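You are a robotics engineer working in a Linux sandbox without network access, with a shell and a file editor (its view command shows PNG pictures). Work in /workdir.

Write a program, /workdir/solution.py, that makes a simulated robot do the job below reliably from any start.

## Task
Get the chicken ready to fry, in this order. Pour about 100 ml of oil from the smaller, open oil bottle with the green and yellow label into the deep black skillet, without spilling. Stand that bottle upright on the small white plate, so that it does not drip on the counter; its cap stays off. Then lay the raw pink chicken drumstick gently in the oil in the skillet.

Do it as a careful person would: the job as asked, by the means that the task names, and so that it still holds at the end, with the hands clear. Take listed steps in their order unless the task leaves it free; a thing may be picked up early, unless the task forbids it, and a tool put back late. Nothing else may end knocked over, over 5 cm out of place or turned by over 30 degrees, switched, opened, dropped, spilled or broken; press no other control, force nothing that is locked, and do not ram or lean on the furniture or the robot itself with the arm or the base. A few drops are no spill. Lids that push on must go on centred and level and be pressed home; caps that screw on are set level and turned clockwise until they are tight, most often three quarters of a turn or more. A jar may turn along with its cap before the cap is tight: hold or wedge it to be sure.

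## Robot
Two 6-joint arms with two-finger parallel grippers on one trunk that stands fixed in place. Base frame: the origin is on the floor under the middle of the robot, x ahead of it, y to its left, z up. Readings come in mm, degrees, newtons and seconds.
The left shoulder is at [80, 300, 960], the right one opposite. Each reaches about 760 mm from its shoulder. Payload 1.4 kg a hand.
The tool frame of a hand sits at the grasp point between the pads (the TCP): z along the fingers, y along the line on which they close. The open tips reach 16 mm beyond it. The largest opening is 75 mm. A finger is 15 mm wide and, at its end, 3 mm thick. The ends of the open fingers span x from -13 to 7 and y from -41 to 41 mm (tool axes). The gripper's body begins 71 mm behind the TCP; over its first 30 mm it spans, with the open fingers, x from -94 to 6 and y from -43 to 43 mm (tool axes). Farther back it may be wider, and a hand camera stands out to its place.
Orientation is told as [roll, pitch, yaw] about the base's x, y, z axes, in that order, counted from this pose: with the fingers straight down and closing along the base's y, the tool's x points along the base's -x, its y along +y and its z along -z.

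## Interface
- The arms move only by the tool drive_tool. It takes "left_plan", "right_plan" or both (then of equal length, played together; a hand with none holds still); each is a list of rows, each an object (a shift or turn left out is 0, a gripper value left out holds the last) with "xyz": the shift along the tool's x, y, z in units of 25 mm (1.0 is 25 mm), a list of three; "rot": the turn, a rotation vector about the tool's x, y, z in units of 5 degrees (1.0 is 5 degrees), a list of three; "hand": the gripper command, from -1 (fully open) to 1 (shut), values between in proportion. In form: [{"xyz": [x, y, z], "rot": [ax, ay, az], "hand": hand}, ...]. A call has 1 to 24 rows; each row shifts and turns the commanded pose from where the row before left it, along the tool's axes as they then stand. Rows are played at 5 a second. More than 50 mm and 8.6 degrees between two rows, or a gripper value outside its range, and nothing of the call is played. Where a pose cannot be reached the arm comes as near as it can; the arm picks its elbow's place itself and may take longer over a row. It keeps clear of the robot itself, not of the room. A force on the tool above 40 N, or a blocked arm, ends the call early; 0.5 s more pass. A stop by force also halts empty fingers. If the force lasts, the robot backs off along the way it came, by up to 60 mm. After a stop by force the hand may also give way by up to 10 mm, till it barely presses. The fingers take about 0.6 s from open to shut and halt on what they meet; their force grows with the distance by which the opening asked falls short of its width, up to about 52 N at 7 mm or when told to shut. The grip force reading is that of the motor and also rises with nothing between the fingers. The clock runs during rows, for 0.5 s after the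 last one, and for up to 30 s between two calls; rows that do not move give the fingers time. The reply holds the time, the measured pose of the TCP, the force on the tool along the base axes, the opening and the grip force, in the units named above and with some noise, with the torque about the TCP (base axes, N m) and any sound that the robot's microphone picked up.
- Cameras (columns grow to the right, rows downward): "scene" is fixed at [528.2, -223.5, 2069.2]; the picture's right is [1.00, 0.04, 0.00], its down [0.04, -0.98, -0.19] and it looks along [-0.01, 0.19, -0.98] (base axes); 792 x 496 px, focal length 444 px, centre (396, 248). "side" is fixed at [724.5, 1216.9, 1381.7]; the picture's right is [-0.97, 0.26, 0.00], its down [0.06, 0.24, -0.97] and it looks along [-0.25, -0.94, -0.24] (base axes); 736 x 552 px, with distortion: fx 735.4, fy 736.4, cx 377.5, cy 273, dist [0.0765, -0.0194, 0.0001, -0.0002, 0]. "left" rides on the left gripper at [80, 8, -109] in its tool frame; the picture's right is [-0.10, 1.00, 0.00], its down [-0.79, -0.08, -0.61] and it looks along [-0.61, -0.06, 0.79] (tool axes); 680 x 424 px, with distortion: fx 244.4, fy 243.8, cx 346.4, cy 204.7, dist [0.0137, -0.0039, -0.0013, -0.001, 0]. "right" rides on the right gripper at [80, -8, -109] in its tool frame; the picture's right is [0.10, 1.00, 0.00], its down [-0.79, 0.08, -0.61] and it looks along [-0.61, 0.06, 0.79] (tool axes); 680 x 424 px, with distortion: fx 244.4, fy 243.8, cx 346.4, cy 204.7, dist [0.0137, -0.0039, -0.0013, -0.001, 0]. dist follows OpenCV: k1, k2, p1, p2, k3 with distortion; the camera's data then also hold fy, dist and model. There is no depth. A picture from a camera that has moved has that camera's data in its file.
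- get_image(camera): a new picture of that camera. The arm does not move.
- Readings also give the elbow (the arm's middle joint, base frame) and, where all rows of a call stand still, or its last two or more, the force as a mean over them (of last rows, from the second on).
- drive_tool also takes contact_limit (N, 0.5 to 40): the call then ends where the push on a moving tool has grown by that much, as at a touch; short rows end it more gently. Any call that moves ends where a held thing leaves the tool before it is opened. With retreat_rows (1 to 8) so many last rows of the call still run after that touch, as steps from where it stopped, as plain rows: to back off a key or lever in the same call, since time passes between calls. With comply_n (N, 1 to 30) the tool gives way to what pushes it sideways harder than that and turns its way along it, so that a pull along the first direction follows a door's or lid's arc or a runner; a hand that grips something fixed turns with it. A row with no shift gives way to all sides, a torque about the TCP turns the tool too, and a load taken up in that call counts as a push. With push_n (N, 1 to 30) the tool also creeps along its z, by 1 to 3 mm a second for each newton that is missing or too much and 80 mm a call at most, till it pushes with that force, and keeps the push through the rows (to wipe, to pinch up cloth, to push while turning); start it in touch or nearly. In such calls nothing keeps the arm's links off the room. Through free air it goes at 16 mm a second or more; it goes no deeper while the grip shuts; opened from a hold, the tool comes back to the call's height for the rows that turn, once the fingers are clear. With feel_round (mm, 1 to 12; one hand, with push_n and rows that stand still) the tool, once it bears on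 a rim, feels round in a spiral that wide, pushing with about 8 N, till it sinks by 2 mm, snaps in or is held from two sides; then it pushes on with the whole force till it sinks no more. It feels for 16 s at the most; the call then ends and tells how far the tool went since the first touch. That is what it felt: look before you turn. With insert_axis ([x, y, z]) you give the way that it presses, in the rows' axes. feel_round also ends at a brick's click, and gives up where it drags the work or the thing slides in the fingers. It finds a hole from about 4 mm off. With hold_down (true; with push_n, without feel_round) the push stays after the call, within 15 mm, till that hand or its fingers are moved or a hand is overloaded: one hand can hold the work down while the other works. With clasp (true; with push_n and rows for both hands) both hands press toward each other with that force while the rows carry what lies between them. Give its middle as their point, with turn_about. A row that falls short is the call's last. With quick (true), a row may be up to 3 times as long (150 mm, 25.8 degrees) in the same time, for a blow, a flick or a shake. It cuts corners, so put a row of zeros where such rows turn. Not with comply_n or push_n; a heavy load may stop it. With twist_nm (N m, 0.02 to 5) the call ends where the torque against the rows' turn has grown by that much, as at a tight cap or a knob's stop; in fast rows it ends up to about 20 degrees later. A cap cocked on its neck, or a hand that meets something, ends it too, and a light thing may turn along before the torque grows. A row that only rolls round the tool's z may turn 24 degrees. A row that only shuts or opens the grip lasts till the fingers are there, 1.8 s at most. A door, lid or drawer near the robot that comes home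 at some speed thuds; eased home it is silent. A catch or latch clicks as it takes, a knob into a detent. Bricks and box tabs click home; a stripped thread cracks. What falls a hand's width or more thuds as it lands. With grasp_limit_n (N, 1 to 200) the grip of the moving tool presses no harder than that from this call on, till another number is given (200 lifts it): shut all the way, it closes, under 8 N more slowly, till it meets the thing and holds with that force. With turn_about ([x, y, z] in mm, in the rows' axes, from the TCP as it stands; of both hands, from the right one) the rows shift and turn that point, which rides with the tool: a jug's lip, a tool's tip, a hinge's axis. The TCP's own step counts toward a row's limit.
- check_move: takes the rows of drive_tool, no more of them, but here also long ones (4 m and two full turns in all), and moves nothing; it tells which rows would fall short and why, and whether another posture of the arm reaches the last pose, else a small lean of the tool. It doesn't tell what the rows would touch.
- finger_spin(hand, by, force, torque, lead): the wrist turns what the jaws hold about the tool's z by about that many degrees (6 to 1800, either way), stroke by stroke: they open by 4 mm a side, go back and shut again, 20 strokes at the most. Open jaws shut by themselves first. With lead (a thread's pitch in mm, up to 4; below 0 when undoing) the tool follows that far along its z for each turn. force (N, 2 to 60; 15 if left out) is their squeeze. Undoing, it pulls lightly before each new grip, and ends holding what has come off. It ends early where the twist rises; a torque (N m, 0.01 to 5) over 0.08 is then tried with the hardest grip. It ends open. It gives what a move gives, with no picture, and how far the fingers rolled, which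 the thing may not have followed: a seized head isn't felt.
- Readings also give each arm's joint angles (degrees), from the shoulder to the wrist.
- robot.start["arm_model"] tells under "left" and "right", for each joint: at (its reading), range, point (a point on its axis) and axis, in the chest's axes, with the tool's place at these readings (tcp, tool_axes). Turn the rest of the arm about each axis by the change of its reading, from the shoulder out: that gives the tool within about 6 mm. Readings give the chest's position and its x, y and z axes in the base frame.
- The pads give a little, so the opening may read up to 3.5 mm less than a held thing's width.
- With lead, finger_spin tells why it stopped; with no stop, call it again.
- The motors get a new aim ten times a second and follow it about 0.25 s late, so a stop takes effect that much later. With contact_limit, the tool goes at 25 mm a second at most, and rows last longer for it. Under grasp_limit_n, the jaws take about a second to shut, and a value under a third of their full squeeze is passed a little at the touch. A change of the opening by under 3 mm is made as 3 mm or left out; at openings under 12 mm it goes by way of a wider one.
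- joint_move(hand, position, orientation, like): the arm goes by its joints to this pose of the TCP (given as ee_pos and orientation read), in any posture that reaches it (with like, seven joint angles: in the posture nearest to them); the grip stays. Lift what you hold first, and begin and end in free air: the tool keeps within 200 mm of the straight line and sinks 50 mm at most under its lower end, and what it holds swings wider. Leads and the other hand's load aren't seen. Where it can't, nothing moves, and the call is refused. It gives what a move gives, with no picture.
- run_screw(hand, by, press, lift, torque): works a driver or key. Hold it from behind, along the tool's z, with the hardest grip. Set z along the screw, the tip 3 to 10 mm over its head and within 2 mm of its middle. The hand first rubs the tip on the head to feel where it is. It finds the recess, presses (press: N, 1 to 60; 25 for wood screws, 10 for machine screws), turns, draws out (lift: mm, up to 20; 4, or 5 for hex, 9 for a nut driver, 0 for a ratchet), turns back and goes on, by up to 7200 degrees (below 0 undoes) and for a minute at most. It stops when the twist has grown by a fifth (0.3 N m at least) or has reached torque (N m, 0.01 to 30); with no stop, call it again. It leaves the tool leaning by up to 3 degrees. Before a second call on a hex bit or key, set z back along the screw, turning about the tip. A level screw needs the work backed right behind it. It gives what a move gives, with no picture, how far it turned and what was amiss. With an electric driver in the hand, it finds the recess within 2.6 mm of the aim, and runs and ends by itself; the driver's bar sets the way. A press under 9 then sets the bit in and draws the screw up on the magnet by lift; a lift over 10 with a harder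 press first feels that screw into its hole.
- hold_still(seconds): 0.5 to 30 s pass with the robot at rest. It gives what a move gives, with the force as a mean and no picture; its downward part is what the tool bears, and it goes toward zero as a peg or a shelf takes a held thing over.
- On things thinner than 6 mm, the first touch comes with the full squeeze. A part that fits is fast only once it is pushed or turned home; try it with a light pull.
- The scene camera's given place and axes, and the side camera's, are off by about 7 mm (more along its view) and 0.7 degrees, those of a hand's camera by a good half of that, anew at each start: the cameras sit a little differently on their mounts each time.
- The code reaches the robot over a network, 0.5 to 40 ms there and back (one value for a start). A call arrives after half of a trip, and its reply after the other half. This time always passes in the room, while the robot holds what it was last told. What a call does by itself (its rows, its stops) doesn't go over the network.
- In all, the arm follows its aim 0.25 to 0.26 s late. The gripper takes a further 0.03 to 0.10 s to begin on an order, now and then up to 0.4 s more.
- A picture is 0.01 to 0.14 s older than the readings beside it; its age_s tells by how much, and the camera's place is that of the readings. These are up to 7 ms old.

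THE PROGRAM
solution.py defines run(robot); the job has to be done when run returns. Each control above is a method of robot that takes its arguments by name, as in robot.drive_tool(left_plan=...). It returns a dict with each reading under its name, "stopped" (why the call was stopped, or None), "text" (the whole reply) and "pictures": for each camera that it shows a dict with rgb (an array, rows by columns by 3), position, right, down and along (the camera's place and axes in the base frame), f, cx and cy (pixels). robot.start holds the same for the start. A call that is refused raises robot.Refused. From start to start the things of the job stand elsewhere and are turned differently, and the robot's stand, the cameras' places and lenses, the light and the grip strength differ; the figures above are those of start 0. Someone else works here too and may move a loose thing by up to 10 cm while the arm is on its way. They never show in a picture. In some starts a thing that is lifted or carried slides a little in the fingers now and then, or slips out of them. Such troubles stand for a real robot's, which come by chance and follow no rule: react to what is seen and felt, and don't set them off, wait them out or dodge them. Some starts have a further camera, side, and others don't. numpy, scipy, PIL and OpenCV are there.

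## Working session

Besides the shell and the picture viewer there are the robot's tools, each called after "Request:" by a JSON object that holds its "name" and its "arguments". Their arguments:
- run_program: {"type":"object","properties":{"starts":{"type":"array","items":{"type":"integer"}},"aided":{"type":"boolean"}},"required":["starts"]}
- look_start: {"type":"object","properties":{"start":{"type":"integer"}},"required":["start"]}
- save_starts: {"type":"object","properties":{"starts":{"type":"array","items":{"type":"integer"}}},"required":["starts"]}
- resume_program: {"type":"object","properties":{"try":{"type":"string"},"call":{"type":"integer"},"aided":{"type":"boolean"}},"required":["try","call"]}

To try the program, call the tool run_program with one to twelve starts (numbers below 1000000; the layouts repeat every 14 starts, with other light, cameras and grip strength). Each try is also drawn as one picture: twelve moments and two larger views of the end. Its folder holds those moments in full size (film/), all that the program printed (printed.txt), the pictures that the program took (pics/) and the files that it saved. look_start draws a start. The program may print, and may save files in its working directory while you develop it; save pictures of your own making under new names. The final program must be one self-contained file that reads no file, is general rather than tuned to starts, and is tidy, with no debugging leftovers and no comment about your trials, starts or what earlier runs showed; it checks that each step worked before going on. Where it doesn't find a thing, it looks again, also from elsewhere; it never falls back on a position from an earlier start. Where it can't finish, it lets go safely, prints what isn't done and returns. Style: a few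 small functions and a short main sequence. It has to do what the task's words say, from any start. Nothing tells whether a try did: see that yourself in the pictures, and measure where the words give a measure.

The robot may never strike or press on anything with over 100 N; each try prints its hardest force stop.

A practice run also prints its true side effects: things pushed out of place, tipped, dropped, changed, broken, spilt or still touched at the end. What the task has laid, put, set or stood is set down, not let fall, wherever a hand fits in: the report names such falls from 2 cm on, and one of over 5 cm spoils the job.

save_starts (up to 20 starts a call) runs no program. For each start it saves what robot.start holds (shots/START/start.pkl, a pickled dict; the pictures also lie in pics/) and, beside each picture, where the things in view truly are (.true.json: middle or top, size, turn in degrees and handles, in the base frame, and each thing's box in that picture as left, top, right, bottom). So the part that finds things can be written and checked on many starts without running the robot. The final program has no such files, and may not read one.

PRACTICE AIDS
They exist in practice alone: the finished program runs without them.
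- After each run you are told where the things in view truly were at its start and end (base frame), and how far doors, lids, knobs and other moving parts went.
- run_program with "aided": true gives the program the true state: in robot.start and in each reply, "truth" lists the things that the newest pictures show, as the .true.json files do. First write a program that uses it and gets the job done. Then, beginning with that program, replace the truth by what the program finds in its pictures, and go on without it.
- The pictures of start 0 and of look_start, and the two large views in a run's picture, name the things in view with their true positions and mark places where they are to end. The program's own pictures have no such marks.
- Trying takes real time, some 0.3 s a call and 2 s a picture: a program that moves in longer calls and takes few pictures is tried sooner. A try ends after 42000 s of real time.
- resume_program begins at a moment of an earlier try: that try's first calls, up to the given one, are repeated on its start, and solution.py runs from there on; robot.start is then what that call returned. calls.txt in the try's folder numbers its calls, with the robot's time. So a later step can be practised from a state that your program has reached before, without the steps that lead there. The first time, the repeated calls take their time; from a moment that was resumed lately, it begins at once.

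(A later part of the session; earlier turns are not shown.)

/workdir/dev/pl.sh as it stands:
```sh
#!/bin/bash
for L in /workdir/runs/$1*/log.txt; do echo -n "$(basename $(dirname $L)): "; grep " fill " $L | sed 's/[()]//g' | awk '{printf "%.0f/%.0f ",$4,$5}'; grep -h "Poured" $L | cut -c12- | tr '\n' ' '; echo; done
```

Request:
{"name": "run_program", "arguments": {"starts": [2,0,5,6,7,9,10,12,13]}}

```text
start 2: the program ran to its end; ended at 241 s after 200 calls; force stops 0; side effects: none; picture: runs/021_start2/film.png
truly, at the start (base frame, mm): oil bottle middle [565.0, -179.0, 1031.0], turned 0.0 degrees; deep skillet middle [570.0, 61.0, 962.0], turned -176.0 degrees; side plate middle [535.0, -362.0, 925.0], turned -153.0 degrees; chicken drumstick middle [532.0, 287.0, 938.0], turned 0.0 degrees; chicken tray middle [550.0, 330.0, 929.0], turned 90.0 degrees; biscuit middle [448.0, 535.0, 931.0]; right pan cupboard drawer middle [587.0, 320.0, 783.0], slid to 0.0 (shut 0.0, open 360.0); right baking cupboard drawer middle [587.0, -458.0, 783.0], slid to 0.0 (shut 0.0, open 360.0); biscuit middle [567.0, 531.0, 931.0]; biscuit middle [448.0, 630.0, 931.0]; left baking cupboard drawer middle [587.0, -83.0, 783.0], slid to 0.0 (shut 0.0, open 360.0); biscuit middle [564.0, 628.0, 931.0]; baking sheet middle [512.0, 678.0, 926.0], turned -1.0 degrees
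truly, at the end (base frame, mm): oil bottle middle [525.0, -354.0, 1038.0], turned -50.0 degrees; deep skillet middle [570.0, 61.0, 962.0], turned -176.0 degrees; side plate middle [535.0, -362.0, 925.0], turned -153.0 degrees; chicken drumstick middle [624.0, 38.0, 939.0], turned -28.0 degrees; biscuit middle [448.0, 535.0, 931.0]; chicken tray middle [550.0, 330.0, 929.0], turned 90.0 degrees; biscuit middle [448.0, 630.0, 931.0]; biscuit middle [567.0, 531.0, 931.0]
truly, parts that move: right pan cupboard drawer slides from 0 (shut) to 360 (open) mm: 0 at the start, 0 to 0 on the way, 0 at the end; right baking cupboard drawer slides from 0 (shut) to 360 (open) mm: 0 at the start, 0 to 0 on the way, 0 at the end; left baking cupboard drawer slides from 0 (shut) to 360 (open) mm: 0 at the start, 0 to 0 on the way, 0 at the end
pour: the bottle has slid too far to show its oil
Poured about 101 ml.

start 0: the program ran to its end; ended at 178 s after 167 calls; force stops 0; side effects: none; picture: runs/021_start0/film.png
truly, at the start (base frame, mm): oil bottle middle [492.0, -184.0, 1031.0], turned -31.0 degrees; deep skillet middle [691.0, 39.0, 962.0], turned 0.0 degrees; side plate middle [514.0, -379.0, 925.0], turned 104.0 degrees; chicken drumstick middle [532.0, 337.0, 938.0], turned 0.0 degrees; chicken tray middle [550.0, 380.0, 929.0], turned 90.0 degrees; right pan cupboard drawer middle [587.0, 370.0, 783.0], slid to 0.0 (shut 0.0, open 360.0); right baking cupboard drawer middle [587.0, -408.0, 783.0], slid to 0.0 (shut 0.0, open 360.0); biscuit middle [448.0, 585.0, 931.0]; biscuit middle [567.0, 581.0, 931.0]; left baking cupboard drawer middle [587.0, -33.0, 783.0], slid to 0.0 (shut 0.0, open 360.0); biscuit middle [448.0, 680.0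, 931.0]; sour cream tub middle [550.0, -650.0, 954.0], turned 0.0 degrees; lid middle [550.0, -650.0, 991.0], turned 0.0 degrees
truly, at the end (base frame, mm): oil bottle middle [507.0, -374.0, 1038.0], turned -54.0 degrees; deep skillet middle [691.0, 39.0, 962.0], turned 0.0 degrees; side plate middle [514.0, -379.0, 925.0], turned 104.0 degrees; chicken drumstick middle [560.0, 33.0, 939.0], turned -34.0 degrees; chicken tray middle [550.0, 380.0, 929.0], turned 90.0 degrees; biscuit middle [448.0, 585.0, 931.0]; lid middle [550.0, -650.0, 991.0], turned 0.0 degrees; biscuit middle [567.0, 581.0, 931.0]; biscuit middle [448.0, 680.0, 931.0]
truly, parts that move: right pan cupboard drawer slides from 0 (shut) to 360 (open) mm: 0 at the start, 0 to 0 on the way, 0 at the end; right baking cupboard drawer slides from 0 (shut) to 360 (open) mm: 0 at the start, 0 to 0 on the way, 0 at the end; left baking cupboard drawer slides from 0 (shut) to 360 (open) mm: 0 at the start, 0 to 0 on the way, 0 at the end
Poured about 101 ml.

start 5: the program ran to its end; ended at 169 s after 152 calls; force stops 0; side effects: none; picture: runs/021_start5/film.png
truly, at the start (base frame, mm): oil bottle middle [565.0, -79.0, 1031.0], turned 0.0 degrees; deep skillet middle [691.0, 89.0, 962.0], turned 0.0 degrees; side plate middle [536.0, -260.0, 925.0], turned 112.0 degrees; chicken drumstick middle [532.0, 387.0, 938.0], turned 0.0 degrees; chicken tray middle [550.0, 430.0, 929.0], turned 90.0 degrees; right baking cupboard drawer middle [587.0, -358.0, 783.0], slid to 0.0 (shut 0.0, open 360.0); right pan cupboard drawer middle [587.0, 420.0, 783.0], slid to 0.0 (shut 0.0, open 360.0); biscuit middle [448.0, 635.0, 931.0]; sour cream tub middle [550.0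, -600.0, 954.0], turned 0.0 degrees; lid middle [550.0, -600.0, 991.0], turned 0.0 degrees; left baking cupboard drawer middle [587.0, 17.0, 783.0], slid to 0.0 (shut 0.0, open 360.0); biscuit middle [567.0, 631.0, 931.0]
truly, at the end (base frame, mm): oil bottle middle [524.0, -249.0, 1038.0], turned -17.0 degrees; deep skillet middle [691.0, 89.0, 962.0], turned 0.0 degrees; side plate middle [536.0, -260.0, 925.0], turned 112.0 degrees; chicken drumstick middle [561.0, 80.0, 939.0], turned -31.0 degrees; chicken tray middle [550.0, 430.0, 929.0], turned 90.0 degrees; lid middle [550.0, -600.0, 991.0], turned 0.0 degrees; sour cream tub middle [550.0, -600.0, 954.0], turned 0.0 degrees; biscuit middle [448.0, 635.0, 931.0]; right baking cupboard drawer middle [587.0, -358.0, 783.0], slid to 0.0 (shut 0.0, open 360.0)
truly, parts that move: right baking cupboard drawer slides from 0 (shut) to 360 (open) mm: 0 at the start, 0 to 0 on the way, 0 at the end; right pan cupboard drawer slides from 0 (shut) to 360 (open) mm: 0 at the start, 0 to 0 on the way, 0 at the end; left baking cupboard drawer slides from 0 (shut) to 360 (open) mm: 0 at the start, 0 to 0 on the way, 0 at the end
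Poured about 100 ml.

start 6: the program ran to its end; ended at 166 s after 153 calls; force stops 0; side effects: none; picture: runs/021_start6/film.png
truly, at the start (base frame, mm): oil bottle middle [565.0, -129.0, 1031.0], turned 0.0 degrees; deep skillet middle [691.0, 39.0, 962.0], turned 0.0 degrees; side plate middle [571.0, -303.0, 925.0], turned -89.0 degrees; chicken drumstick middle [535.0, 338.0, 938.0], turned 0.0 degrees; chicken tray middle [554.0, 381.0, 929.0], turned 90.0 degrees; right pan cupboard drawer middle [587.0, 370.0, 783.0], slid to 0.0 (shut 0.0, open 360.0); biscuit middle [448.0, 585.0, 931.0]; right baking cupboard drawer middle [587.0, -408.0, 783.0], slid to 0.0 (shut 0.0, open 360.0); biscuit middle [567.0, 581.0, 931.0]; left baking cupboard drawer middle [587.0, -33.0, 783.0], slid to 0.0 (shut 0.0, open 360.0); biscuit middle [448.0, 680.0, 931.0]; sour cream tub middle [550.0, -650.0, 954.0], turned 0.0 degrees; lid middle [550.0, -650.0, 991.0], turned 0.0 degrees
truly, at the end (base frame, mm): oil bottle middle [565.0, -293.0, 1038.0], turned -19.0 degrees; deep skillet middle [691.0, 39.0, 962.0], turned 0.0 degrees; side plate middle [571.0, -303.0, 925.0], turned -89.0 degrees; chicken drumstick middle [566.0, 52.0, 939.0], turned -31.0 degrees; chicken tray middle [554.0, 382.0, 929.0], turned 90.0 degrees; biscuit middle [448.0, 585.0, 931.0]; biscuit middle [567.0, 581.0, 931.0]; biscuit middle [448.0, 680.0, 931.0]; lid middle [550.0, -650.0, 991.0], turned 0.0 degrees; sour cream tub middle [550.0, -650.0, 954.0], turned 0.0 degrees; right pan cupboard drawer middle [587.0, 370.0, 783.0], slid to 0.0 (shut 0.0, open 360.0)
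truly, parts that move: right pan cupboard drawer slides from 0 (shut) to 360 (open) mm: 0 at the start, 0 to 0 on the way, 0 at the end; right baking cupboard drawer slides from 0 (shut) to 360 (open) mm: 0 at the start, 0 to 0 on the way, 0 at the end; left baking cupboard drawer slides from 0 (shut) to 360 (open) mm: 0 at the start, 0 to 0 on the way, 0 at the end
Poured about 94 ml.

start 7: the program ran to its end; ended at 206 s after 180 calls; force stops 0; side effects: none; picture: runs/021_start7/film.png
truly, at the start (base frame, mm): oil bottle middle [474.0, -198.0, 1031.0], turned 84.0 degrees; deep skillet middle [691.0, 39.0, 962.0], turned 0.0 degrees; side plate middle [530.0, -391.0, 925.0], turned -6.0 degrees; chicken drumstick middle [532.0, 337.0, 938.0], turned 0.0 degrees; chicken tray middle [550.0, 380.0, 929.0], turned 90.0 degrees; right pan cupboard drawer middle [587.0, 370.0, 783.0], slid to 0.0 (shut 0.0, open 360.0); right baking cupboard drawer middle [587.0, -408.0, 783.0], slid to 0.0 (shut 0.0, open 360.0); biscuit middle [448.0, 585.0, 931.0]; biscuit middle [567.0, 581.0, 931.0]; left baking cupboard drawer middle [587.0, -33.0, 783.0], slid to 0.0 (shut 0.0, open 360.0); biscuit middle [448.0, 680.0, 931.0]; sour cream tub middle [550.0, -650.0, 954.0], turned 0.0 degrees; lid middle [550.0, -650.0, 991.0], turned 0.0 degrees
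truly, at the end (base frame, mm): oil bottle middle [526.0, -389.0, 1038.0], turned 64.0 degrees; deep skillet middle [691.0, 39.0, 962.0], turned 0.0 degrees; side plate middle [530.0, -391.0, 925.0], turned -6.0 degrees; chicken drumstick middle [567.0, 50.0, 939.0], turned -18.0 degrees; chicken tray middle [550.0, 380.0, 929.0], turned 90.0 degrees; biscuit middle [448.0, 585.0, 931.0]; biscuit middle [567.0, 581.0, 931.0]; lid middle [550.0, -650.0, 991.0], turned 0.0 degrees; biscuit middle [448.0, 680.0, 931.0]
truly, parts that move: right pan cupboard drawer slides from 0 (shut) to 360 (open) mm: 0 at the start, 0 to 0 on the way, 0 at the end; right baking cupboard drawer slides from 0 (shut) to 360 (open) mm: 0 at the start, 0 to 0 on the way, 0 at the end; left baking cupboard drawer slides from 0 (shut) to 360 (open) mm: 0 at the start, 0 to 0 on the way, 0 at the end
Poured about 101 ml.
lay: the left arm was stopped: stopped in row 11 (left hand): the held thing left the tool; the commanded pose is now the measured one

start 9: the program ran to its end; ended at 167 s after 157 calls; force stops 0; side effects: none; picture: runs/021_start9/film.png
truly, at the start (base frame, mm): oil bottle middle [515.0, -129.0, 1031.0], turned 0.0 degrees; deep skillet middle [641.0, 39.0, 962.0], turned 0.0 degrees; side plate middle [479.0, -322.0, 925.0], turned -66.0 degrees; chicken drumstick middle [482.0, 337.0, 938.0], turned 0.0 degrees; chicken tray middle [500.0, 380.0, 929.0], turned 90.0 degrees; biscuit middle [398.0, 585.0, 931.0]; lid middle [500.0, -650.0, 991.0], turned 0.0 degrees; sour cream tub middle [500.0, -650.0, 954.0], turned 0.0 degrees; right pan cupboard drawer middle [537.0, 370.0, 783.0], slid to 0.0 (shut 0.0, open 360.0);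 biscuit middle [517.0, 581.0, 931.0]; right baking cupboard drawer middle [537.0, -408.0, 783.0], slid to 0.0 (shut 0.0, open 360.0); biscuit middle [398.0, 680.0, 931.0]; biscuit middle [514.0, 678.0, 931.0]
truly, at the end (base frame, mm): oil bottle middle [474.0, -311.0, 1038.0], turned -20.0 degrees; deep skillet middle [641.0, 39.0, 962.0], turned 0.0 degrees; side plate middle [479.0, -322.0, 925.0], turned -67.0 degrees; chicken drumstick middle [522.0, 41.0, 939.0], turned -34.0 degrees; chicken tray middle [501.0, 381.0, 929.0], turned 90.0 degrees; biscuit middle [398.0, 585.0, 931.0]; biscuit middle [517.0, 581.0, 931.0]; lid middle [500.0, -650.0, 991.0], turned 0.0 degrees; biscuit middle [398.0, 680.0, 931.0]; sour cream tub middle [500.0, -650.0, 954.0], turned 0.0 degrees; right baking cupboard drawer middle [537.0, -408.0, 783.0], slid to 0.0 (shut 0.0, open 360.0); right pan cupboard drawer middle [537.0, 370.0, 783.0], slid to 0.0 (shut 0.0, open 360.0)
truly, parts that move: right pan cupboard drawer slides from 0 (shut) to 360 (open) mm: 0 at the start, 0 to 0 on the way, 0 at the end; right baking cupboard drawer slides from 0 (shut) to 360 (open) mm: 0 at the start, 0 to 0 on the way, 0 at the end; left baking cupboard drawer slides from 0 (shut) to 360 (open) mm: 0 at the start, 0 to 0 on the way, 0 at the end
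Poured about 107 ml.

start 10: the program ran to its end; ended at 175 s after 162 calls; force stops 0; side effects: none; picture: runs/021_start10/film.png
truly, at the start (base frame, mm): oil bottle middle [437.0, -154.0, 1031.0], turned 78.0 degrees; deep skillet middle [691.0, 39.0, 962.0], turned 0.0 degrees; side plate middle [495.0, -352.0, 925.0], turned -2.0 degrees; chicken drumstick middle [532.0, 337.0, 938.0], turned 0.0 degrees; chicken tray middle [550.0, 380.0, 929.0], turned 90.0 degrees; right pan cupboard drawer middle [587.0, 370.0, 783.0], slid to 0.0 (shut 0.0, open 360.0); biscuit middle [448.0, 585.0, 931.0]; right baking cupboard drawer middle [587.0, -408.0, 783.0], slid to 0.0 (shut 0.0, open 360.0); left baking cupboard drawer middle [587.0, -33.0, 783.0], slid to 0.0 (shut 0.0, open 360.0); biscuit middle [567.0, 581.0, 931.0]; biscuit middle [448.0, 680.0, 931.0]
truly, at the end (base frame, mm): oil bottle middle [484.0, -354.0, 1038.0], turned 39.0 degrees; deep skillet middle [691.0, 39.0, 962.0], turned 0.0 degrees; side plate middle [495.0, -352.0, 925.0], turned -2.0 degrees; chicken drumstick middle [565.0, 43.0, 939.0], turned -33.0 degrees; chicken tray middle [550.0, 380.0, 929.0], turned 90.0 degrees; biscuit middle [448.0, 585.0, 931.0]; biscuit middle [567.0, 581.0, 931.0]; biscuit middle [448.0, 680.0, 931.0]; lid middle [550.0, -650.0, 991.0], turned 0.0 degrees
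truly, parts that move: right pan cupboard drawer slides from 0 (shut) to 360 (open) mm: 0 at the start, 0 to 0 on the way, 0 at the end; right baking cupboard drawer slides from 0 (shut) to 360 (open) mm: 0 at the start, 0 to 0 on the way, 0 at the end; left baking cupboard drawer slides from 0 (shut) to 360 (open) mm: 0 at the start, 0 to 0 on the way, 0 at the end
Poured about 94 ml.

start 12: the program ran to its end; ended at 167 s after 148 calls; force stops 0; side effects: none; picture: runs/021_start12/film.png
truly, at the start (base frame, mm): oil bottle middle [309.0, -561.0, 1031.0], turned -45.0 degrees; deep skillet middle [516.0, -531.0, 962.0], turned -45.0 degrees; side plate middle [128.0, -650.0, 925.0], turned 103.0 degrees; chicken drumstick middle [614.0, -209.0, 938.0], turned -45.0 degrees; left baking cupboard drawer middle [392.0, -509.0, 783.0], slid to 0.0 (shut 0.0, open 360.0); wooden spoon middle [382.0, -877.0, 923.0], turned 138.0 degrees; potato masher middle [297.0, -948.0, 945.0], turned 131.0 degrees
truly, at the end (base frame, mm): oil bottle middle [139.0, -642.0, 1038.0], turned -82.0 degrees; deep skillet middle [516.0, -531.0, 962.0], turned -45.0 degrees; side plate middle [128.0, -650.0, 925.0], turned 103.0 degrees; chicken drumstick middle [420.0, -435.0, 939.0], turned -15.0 degrees; left baking cupboard drawer middle [392.0, -509.0, 783.0], slid to 0.0 (shut 0.0, open 360.0); chicken tray middle [663.0, -186.0, 929.0], turned 45.0 degrees
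truly, parts that move: left baking cupboard drawer slides from 0 (shut) to 360 (open) mm: 0 at the start, 0 to 0 on the way, 0 at the end; right pan cupboard drawer slides from 0 (shut) to 360 (open) mm: 0 at the start, 0 to 0 on the way, 0 at the end; left pan cupboard drawer slides from 0 (shut) to 360 (open) mm: 0 at the start, 0 to 0 on the way, 0 at the end
Poured about 98 ml.

start 13: the program ran to its end; ended at 179 s after 168 calls; force stops 0; side effects: none; picture: runs/021_start13/film.png
truly, at the start (base frame, mm): oil bottle middle [704.0, -155.0, 1031.0], turned 8.0 degrees; deep skillet middle [741.0, 39.0, 962.0], turned 0.0 degrees; side plate middle [580.0, -352.0, 925.0], turned 140.0 degrees; chicken drumstick middle [582.0, 337.0, 938.0], turned 0.0 degrees; chicken tray middle [600.0, 380.0, 929.0], turned 90.0 degrees; biscuit middle [498.0, 585.0, 931.0]; right pan cupboard drawer middle [637.0, 370.0, 783.0], slid to 0.0 (shut 0.0, open 360.0); right baking cupboard drawer middle [637.0, -408.0, 783.0], slid to 0.0 (shut 0.0, open 360.0); biscuit middle [617.0, 581.0, 931.0]; biscuit middle [498.0, 680.0, 931.0]; left baking cupboard drawer middle [637.0, -33.0, 783.0], slid to 0.0 (shut 0.0, open 360.0)
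truly, at the end (base frame, mm): oil bottle middle [581.0, -352.0, 1038.0], turned -16.0 degrees; deep skillet middle [741.0, 39.0, 962.0], turned 0.0 degrees; side plate middle [580.0, -352.0, 925.0], turned 140.0 degrees; chicken drumstick middle [607.0, 16.0, 939.0], turned -14.0 degrees; biscuit middle [498.0, 585.0, 931.0]; chicken tray middle [600.0, 380.0, 929.0], turned 90.0 degrees
truly, parts that move: right pan cupboard drawer slides from 0 (shut) to 360 (open) mm: 0 at the start, 0 to 0 on the way, 0 at the end; right baking cupboard drawer slides from 0 (shut) to 360 (open) mm: 0 at the start, 0 to 0 on the way, 0 at the end; left baking cupboard drawer slides from 0 (shut) to 360 (open) mm: 0 at the start, 0 to 0 on the way, 0 at the end
Poured about 101 ml.
```

```bash
cd /workdir; cp -r src dev/src_bak2; dev/pl.sh 021 | cut -c1-420; grep -h "meat met\| shift \|meat grip\| sight " runs/021_*/log.txt | cut -c12-100 | awk '{printf "%s | ", $0} /shift/{print ""}' | sed 's/\[[0-9. -]*\] \(\[[0-9. -]*\]\)/\1/g; s/ \[[0-9. -]*\]* |/ |/g' | cut -c1-250
```

```text
021_start0: 392/-28 410/-23 414/-13 397/-8 388/-6 395/-5 400/2 394/4 384/4 387/4 392/5 390/4 387/6 386/6 390/6 393/8 382/7 379/7 370/8 362/7 358/7 351/8 343/8 337/7 326/8 328/8 317/8 310/8 300/-7 300/-7 302/-6 PRINT Poured about 101 ml. 
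021_start10: 424/-40 408/-25 428/-18 396/-9 393/-6 397/-5 402/2 399/4 400/3 404/5 404/5 396/5 394/5 392/6 388/6 378/6 374/6 369/8 366/7 364/7 357/9 352/8 339/8 327/7 323/8 312/-8 309/-8 309/-6 PRINT Poured about 94 ml. 
021_start12: 372/-30 367/-20 348/-11 344/-7 346/-6 347/2 338/3 332/4 322/5 316/4 306/5 300/4 294/5 288/5 282/6 270/5 263/6 251/5 246/-11 249/-7 251/-6 PRINT Poured about 98 ml. 
021_start13: 413/-20 383/-12 389/-6 390/-6 390/-5 391/2 388/4 393/4 391/4 387/5 384/6 384/6 382/6 382/6 376/7 368/8 359/7 349/7 344/7 332/7 326/7 320/8 313/8 302/8 291/-8 292/-8 294/-6 PRINT Poured about 101 ml. 
021_start2: 352/-31 349/-20 327/-11 326/-6 326/-6 327/-6 325/2 318/4 307/3 310/5 297/5 282/4 275/5 266/4 265/5 254/6 245/5 237/4 230/5 226/-10 224/-8 224/-6 PRINT Poured about 101 ml. 
021_start5: 307/-25 363/-26 341/-17 338/-8 338/-6 339/-6 336/2 329/4 321/4 316/4 310/5 290/4 292/6 278/5 272/4 260/4 256/5 248/5 243/-11 238/-8 236/-6 237/-5 PRINT Poured about 100 ml. 
021_start6: 409/-28 417/-20 394/-10 391/-7 390/-6 397/2 388/4 391/5 378/4 373/4 371/5 359/5 351/5 346/5 347/6 331/6 330/6 324/6 306/6 305/6 295/-10 301/-7 300/-6 PRINT Poured about 94 ml. 
021_start7: 419/-24 417/-14 441/-12 425/-9 425/-6 424/-5 420/2 421/4 422/5 422/5 418/6 414/5 414/7 407/6 402/7 397/6 392/8 384/7 379/7 370/7 364/7 357/7 359/9 339/7 341/9 325/-8 324/-7 324/-6 PRINT Poured about 101 ml. 
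021_start9: 280/-36 340/-35 335/-23 338/-14 316/-9 317/-6 322/-5 316/2 313/4 309/5 306/4 304/6 295/5 286/5 279/5 276/6 262/5 256/6 251/6 241/5 244/7 231/6 221/7 209/-10 210/-8 214/-6 PRINT Poured about 107 ml. 
meat grip left (50 0 0) | meat met (31 35 65 67 71 71) | sight [-14.3 -8.9 -16.9] 1.1 6.5 | meat met (65 65 65 67 67 73) | sight [5.3 -1.4 1.8] 6.5 None | shift | 
meat grip left (50 0 0) | meat met (35 71 73 73 76 82) | sight [0.4 -12.1 1.8] 1.2 6.4 | meat met (65 67 67 67 69 71) | sight [0.7 -1.3 -2.0] 6.4 6.5 | shift | 
meat grip right (55 12 0) | meat met (45 63 65 65 67 71) | sight [7.2 26.2 16.6] -42.4 -37.9 | meat met (69 71 73 73 73 73) | sight [7.2 -5.3 -8.1] -37.9 -38.4 | shift | 
meat grip left (45 -12 0) | meat met (57 67 69 69 69 78) | sight [-7.4 6.1 -5.9] 1.3 5.4 | meat met (63 63 63 63 69 73) | sight [-0.1 -0.9 2.1] 5.4 4.5 | shift | 
meat grip left (45 -12 0) | meat met (47 63 63 63 65 73) | sight [-3.0 -1.3 -11.2] 2.1 6.9 | meat met (65 65 65 65 76 80) | sight [3.4 -2.5 1.3] 6.9 None | shift | 
meat grip left (55 0 0) | meat met (51 61 63 63 67 71) | sight [-8.9 -19.2 -15.4] 1.8 8.8 | meat met (71 71 71 71 71 76) | sight [8.7 1.3 -2.3] 8.8 6.7 | shift | 
meat grip left (50 0 0) | meat met (41 71 71 73 73 80) | sight [0.5 -6.0 7.9] 1.4 5.0 | meat met (71 73 73 76 76 76) | sight [-2.7 1.0 -2.5] 5.0 5.3 | shift | 
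meat grip left (50 0 0) | meat met (45 69 69 69 69 73) | sight [-8.4 -6.4 -8.4] 2.0 6.9 | meat met (69 69 71 71 78 80) | sight [6.2 1.4 -2.2] 6.9 6.6 | shift | 
meat grip left (50 12 0) | meat met (31 49 69 69 73 86) | sight [-0.4 3.2 -15.0] -5.5 -1.4 | meat met (67 67 67 67 67 71) | sight [-1.3 0.2 4.9] -1.4 -0.6 | shift | 
meat grip left (60 0 0) | meat met (35 43 71 71 71 73) | sight [7.1 -23.4 3.0] 3.1 7.7 | meat met (71 71 71 73 73 84) | sight [2.9 0.7 -7.9] 7.7 7.5 | shift | 
```

View /workdir/runs/021_start7/film.png

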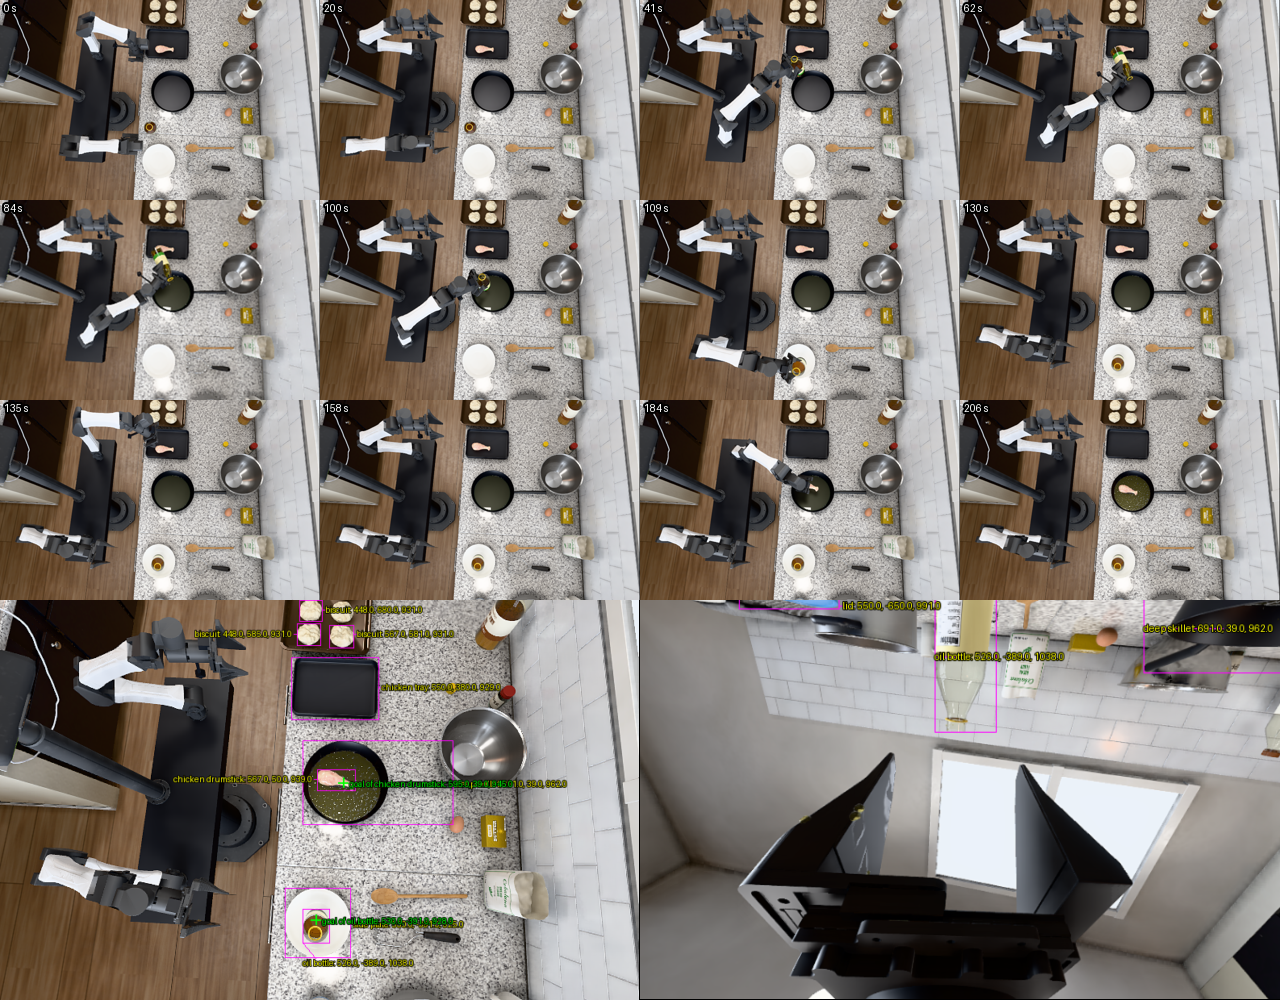

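```bash
cd /workdir && for d in runs/020_* runs/021_*; do echo "$d $(stat -c %y $d/solution.py | cut -c12-16) $(ls -tr --time-style=+%H:%M -l $d/pics | awk 'NR==2{a=$6} END{print a,$6,NR}') $(grep ' held (' $d/log.txt | sed 's/[][()]//g' | awk '{s=$4*0.9+$6*0.43; if(NR==1||s-l>3||l-s>3){printf "%s:%.0f/%.0f ",$1,s,$9; l=s}}')"; done; grep -v " met " runs/021_start2/log.txt | sed -n '10,26p' | cut -c1-150
```

```text
runs/020_start11 22:17 00:00 00:00 105 42.0:0/-38 
runs/020_start2 22:17 00:00 00:00 157 53.1:4/-42 126.2:11/-42 
runs/021_start0 00:39 00:00 00:00 123 47.6:-2/-43 
runs/021_start10 00:40 00:00 00:00 117 48.9:4/-39 
runs/021_start12 00:39 00:00 00:00 107 44.6:7/-38 
runs/021_start13 00:40 00:00 00:00 125 52.6:0/-47 
runs/021_start2 00:39 00:00 00:00 125 53.4:14/-39 117.0:5/-42 
runs/021_start5 00:41 00:00 00:00 107 48.9:3/-43 
runs/021_start6 00:40 00:00 00:00 109 49.9:3/-37 
runs/021_start7 00:40 00:00 00:00 131 48.2:1/-42 
runs/021_start9 00:39 00:00 00:00 113 42.9:5/-38 
  26.7 p7 face [565.9 -177.0 937.6] [-6.7 0.1 99.8] [526.1 -182.8 1049.3] [3.3 1.0 1.7]
  27.7 p8 face [566.0 -177.0 937.5] [-6.9 0.2 99.8] [527.2 -184.8 1045.4] [3.3 1.0 1.7]
  32.1 p8 holding 64.9 [555.7 -178.2 1047.4]
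  37.3 p8 pouring right (-1 10 0 170) 22.6
  44.3 p9 watch skillet [0.0 0.0 0.0]
  53.4 p10 held ([12.3 -1.0 7.0] [-91.9 0.7 -39.4] 69.3) 64.3 [569.2 176.1 1123.2]
  58.8 p10 PRINT pour: the bottle has slid too far to show its oil
  60.3 p10 holding 64.3 [498.0 115.2 1164.0]
  74.5 p10 down [2.4 -0.3 17.2] [0.0 0.0 -4.0]
  84.8 p11 grip_on_the_bottle right (20 0) 53.3
  88.0 p12 watch bottle [-1.0 0.5 0.0]
  88.0 p12 watch skillet [0.0 0.0 0.0]
  89.7 p13 watch bottle [-1.0 0.5 0.0]
  89.7 p13 watch skillet [0.0 0.0 0.0]
  89.7 p14 face [571.3 -178.4 940.1] [-7.8 0.8 99.7] [482.6 -233.3 1055.8] [3.3 1.0 1.7]
  93.0 p15 face [570.1 -179.9 938.4] [-7.2 0.9 99.7] [514.8 -210.0 1050.4] [3.3 1.0 1.7]
  94.9 p16 face [570.1 -179.6 936.9] [-6.8 0.9 99.8] [532.1 -199.1 1045.5] [3.3 1.0 1.7]
```

```bash
cd /workdir && stat -c '%y %n' runs/021_*/log.txt runs/021_*/film.png runs/020_*/film.png | cut -c12-16,36- | tr '\n' ' '; echo; cat dev/mc_meat.py dev/test_plan.py
```

```text
02:32 runs/021_start0/log.txt 03:23 runs/021_start10/log.txt 02:11 runs/021_start12/log.txt 02:28 runs/021_start13/log.txt 02:19 runs/021_start2/log.txt 02:19 runs/021_start5/log.txt 02:20 runs/021_start6/log.txt 02:29 runs/021_start7/log.txt 02:24 runs/021_start9/log.txt 00:00 runs/021_start0/film.png 00:00 runs/021_start10/film.png 00:00 runs/021_start12/film.png 00:00 runs/021_start13/film.png 00:00 runs/021_start2/film.png 00:00 runs/021_start5/film.png 00:00 runs/021_start6/film.png 00:00 runs/021_start7/film.png 00:00 runs/021_start9/film.png 00:00 runs/020_start11/film.png 00:00 runs/020_start2/film.png 
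exec(open('/workdir/dev/rl.py').read())
def put(a,p,R): a.place,a.axes=p,R; a.pose=a.aim=(p,R)
for s in map(int,sys.argv[1:]):
    room=Room(types.SimpleNamespace(start=pickle.load(open(f'/workdir/shots/{s}/start.pkl','rb'))))
    for a in room.arms:
        p,R,_=a.posture((TUCKED+np.eye(6)[0]*10*a.side)[None]); put(a,p[0],R[0])
    room.seen['bottle']=room.seen['plate']; d=room.seen['drumstick']; c=Chicken(room); t=time.time()
    for name,pl in (('home',d.place),('far',d.place+d.way*90),('left',d.place+np.cross(Z,d.way)*100),('pan',room['skillet'])):
        print(s,name,end=': ')
        for yaw in range(0,360,30):
            w=turn(Z*yaw)@d.way; room.seen['drumstick']=Thing(pl+23*(d.way-w),w)
            try: a,g=c.plan_grip(); print('%s%s:%.0f'%(a.name[0],','.join(map(str,g)),c.plan_laying(a,*g)[0]),end=' ')
            except Unfinished: print('--',end=' ')
        print()
    print('%.1f s each'%((time.time()-t)/48))
import pickle,glob,time,types,sys
exec(''.join(open(f).read() for f in sorted(glob.glob('src/*.py'))))
log=lambda *a:None
np.set_printoptions(precision=0,suppress=True,linewidth=200)
ch=choose
def choose(room,arms,options,course,liking,plenty=30,**k):
    a,o=ch(room,arms,options,course,liking,plenty,**k); print('|',course.__name__[:4],a.name[0],o,'%.0f'%room.ease(a,[course(a,*o)],**k)[0],end=' '); return a,o
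def put(a,p,R): a.place,a.axes=p,R; a.pose=a.aim=(p,R)
def go(room,a,q):
    P=room.route(a,q); J=np.array([a.joints_for(*p) for p in P]); g=room.clearance(a,J,0); print('<%d %.0f/%.0f>'%(len(P),g[0],g.min()),end=''); put(a,*P[-1])
for s in range(14):
    t=time.time();room=Room(types.SimpleNamespace(start=pickle.load(open(f'shots/{s}/start.pkl','rb')))); print(s,end=' ')
    try:
        for a in room.arms:
            if a.place[2]<995: put(a,a.place*(X+Y)+Z*1010,a.axes)
            go(room,a,TUCKED+np.eye(6)[0]*10*a.side)
        a,foot,axes=choose_side_grip(room,room.arms,room['bottle']); go(room,a,a.joints_for(foot+Z*127-level_way(axes)*STAND_OFF,axes))
        put(a,foot+Z*192,axes); del room.seen['bottle']
        o=Oil(room);o.arm=a;o.counter_z=915;o.plan_pour()
        _,foot,axes=choose_side_grip(room,[a],room['plate']+8*Z,(0,10,20)); room.seen['bottle']=room.seen['plate']
        put(a,foot+Z*121-level_way(axes)*95,axes); go(room,a,TUCKED+np.eye(6)[0]*10*a.side)
        c=Chicken(room); a,g=c.plan_grip(); m,(p,R)=c.plan_laying(a,*g); print('|',a.name[0],g,'%.0f'%m,p-room['skillet'],round(heading(R[:,2])),end='')
        go(room,a,a.joints_for(room['drumstick']+Z*23+(A:=meat_axes(heading(room.seen['drumstick'].way)-g[2],*g[:2]))@FAR_LOOK,A))
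        put(a,p+Z*95,R); go(room,a,TUCKED+np.eye(6)[0]*10*a.side)
    except (Again,Unfinished) as e: print('!!',e,end='')
    print(' %.1fs'%(time.time()-t))
print(a.posture(TUCKED[None])[0],a.posture(TUCKED[None])[2][0,[19,20,-1]])
```

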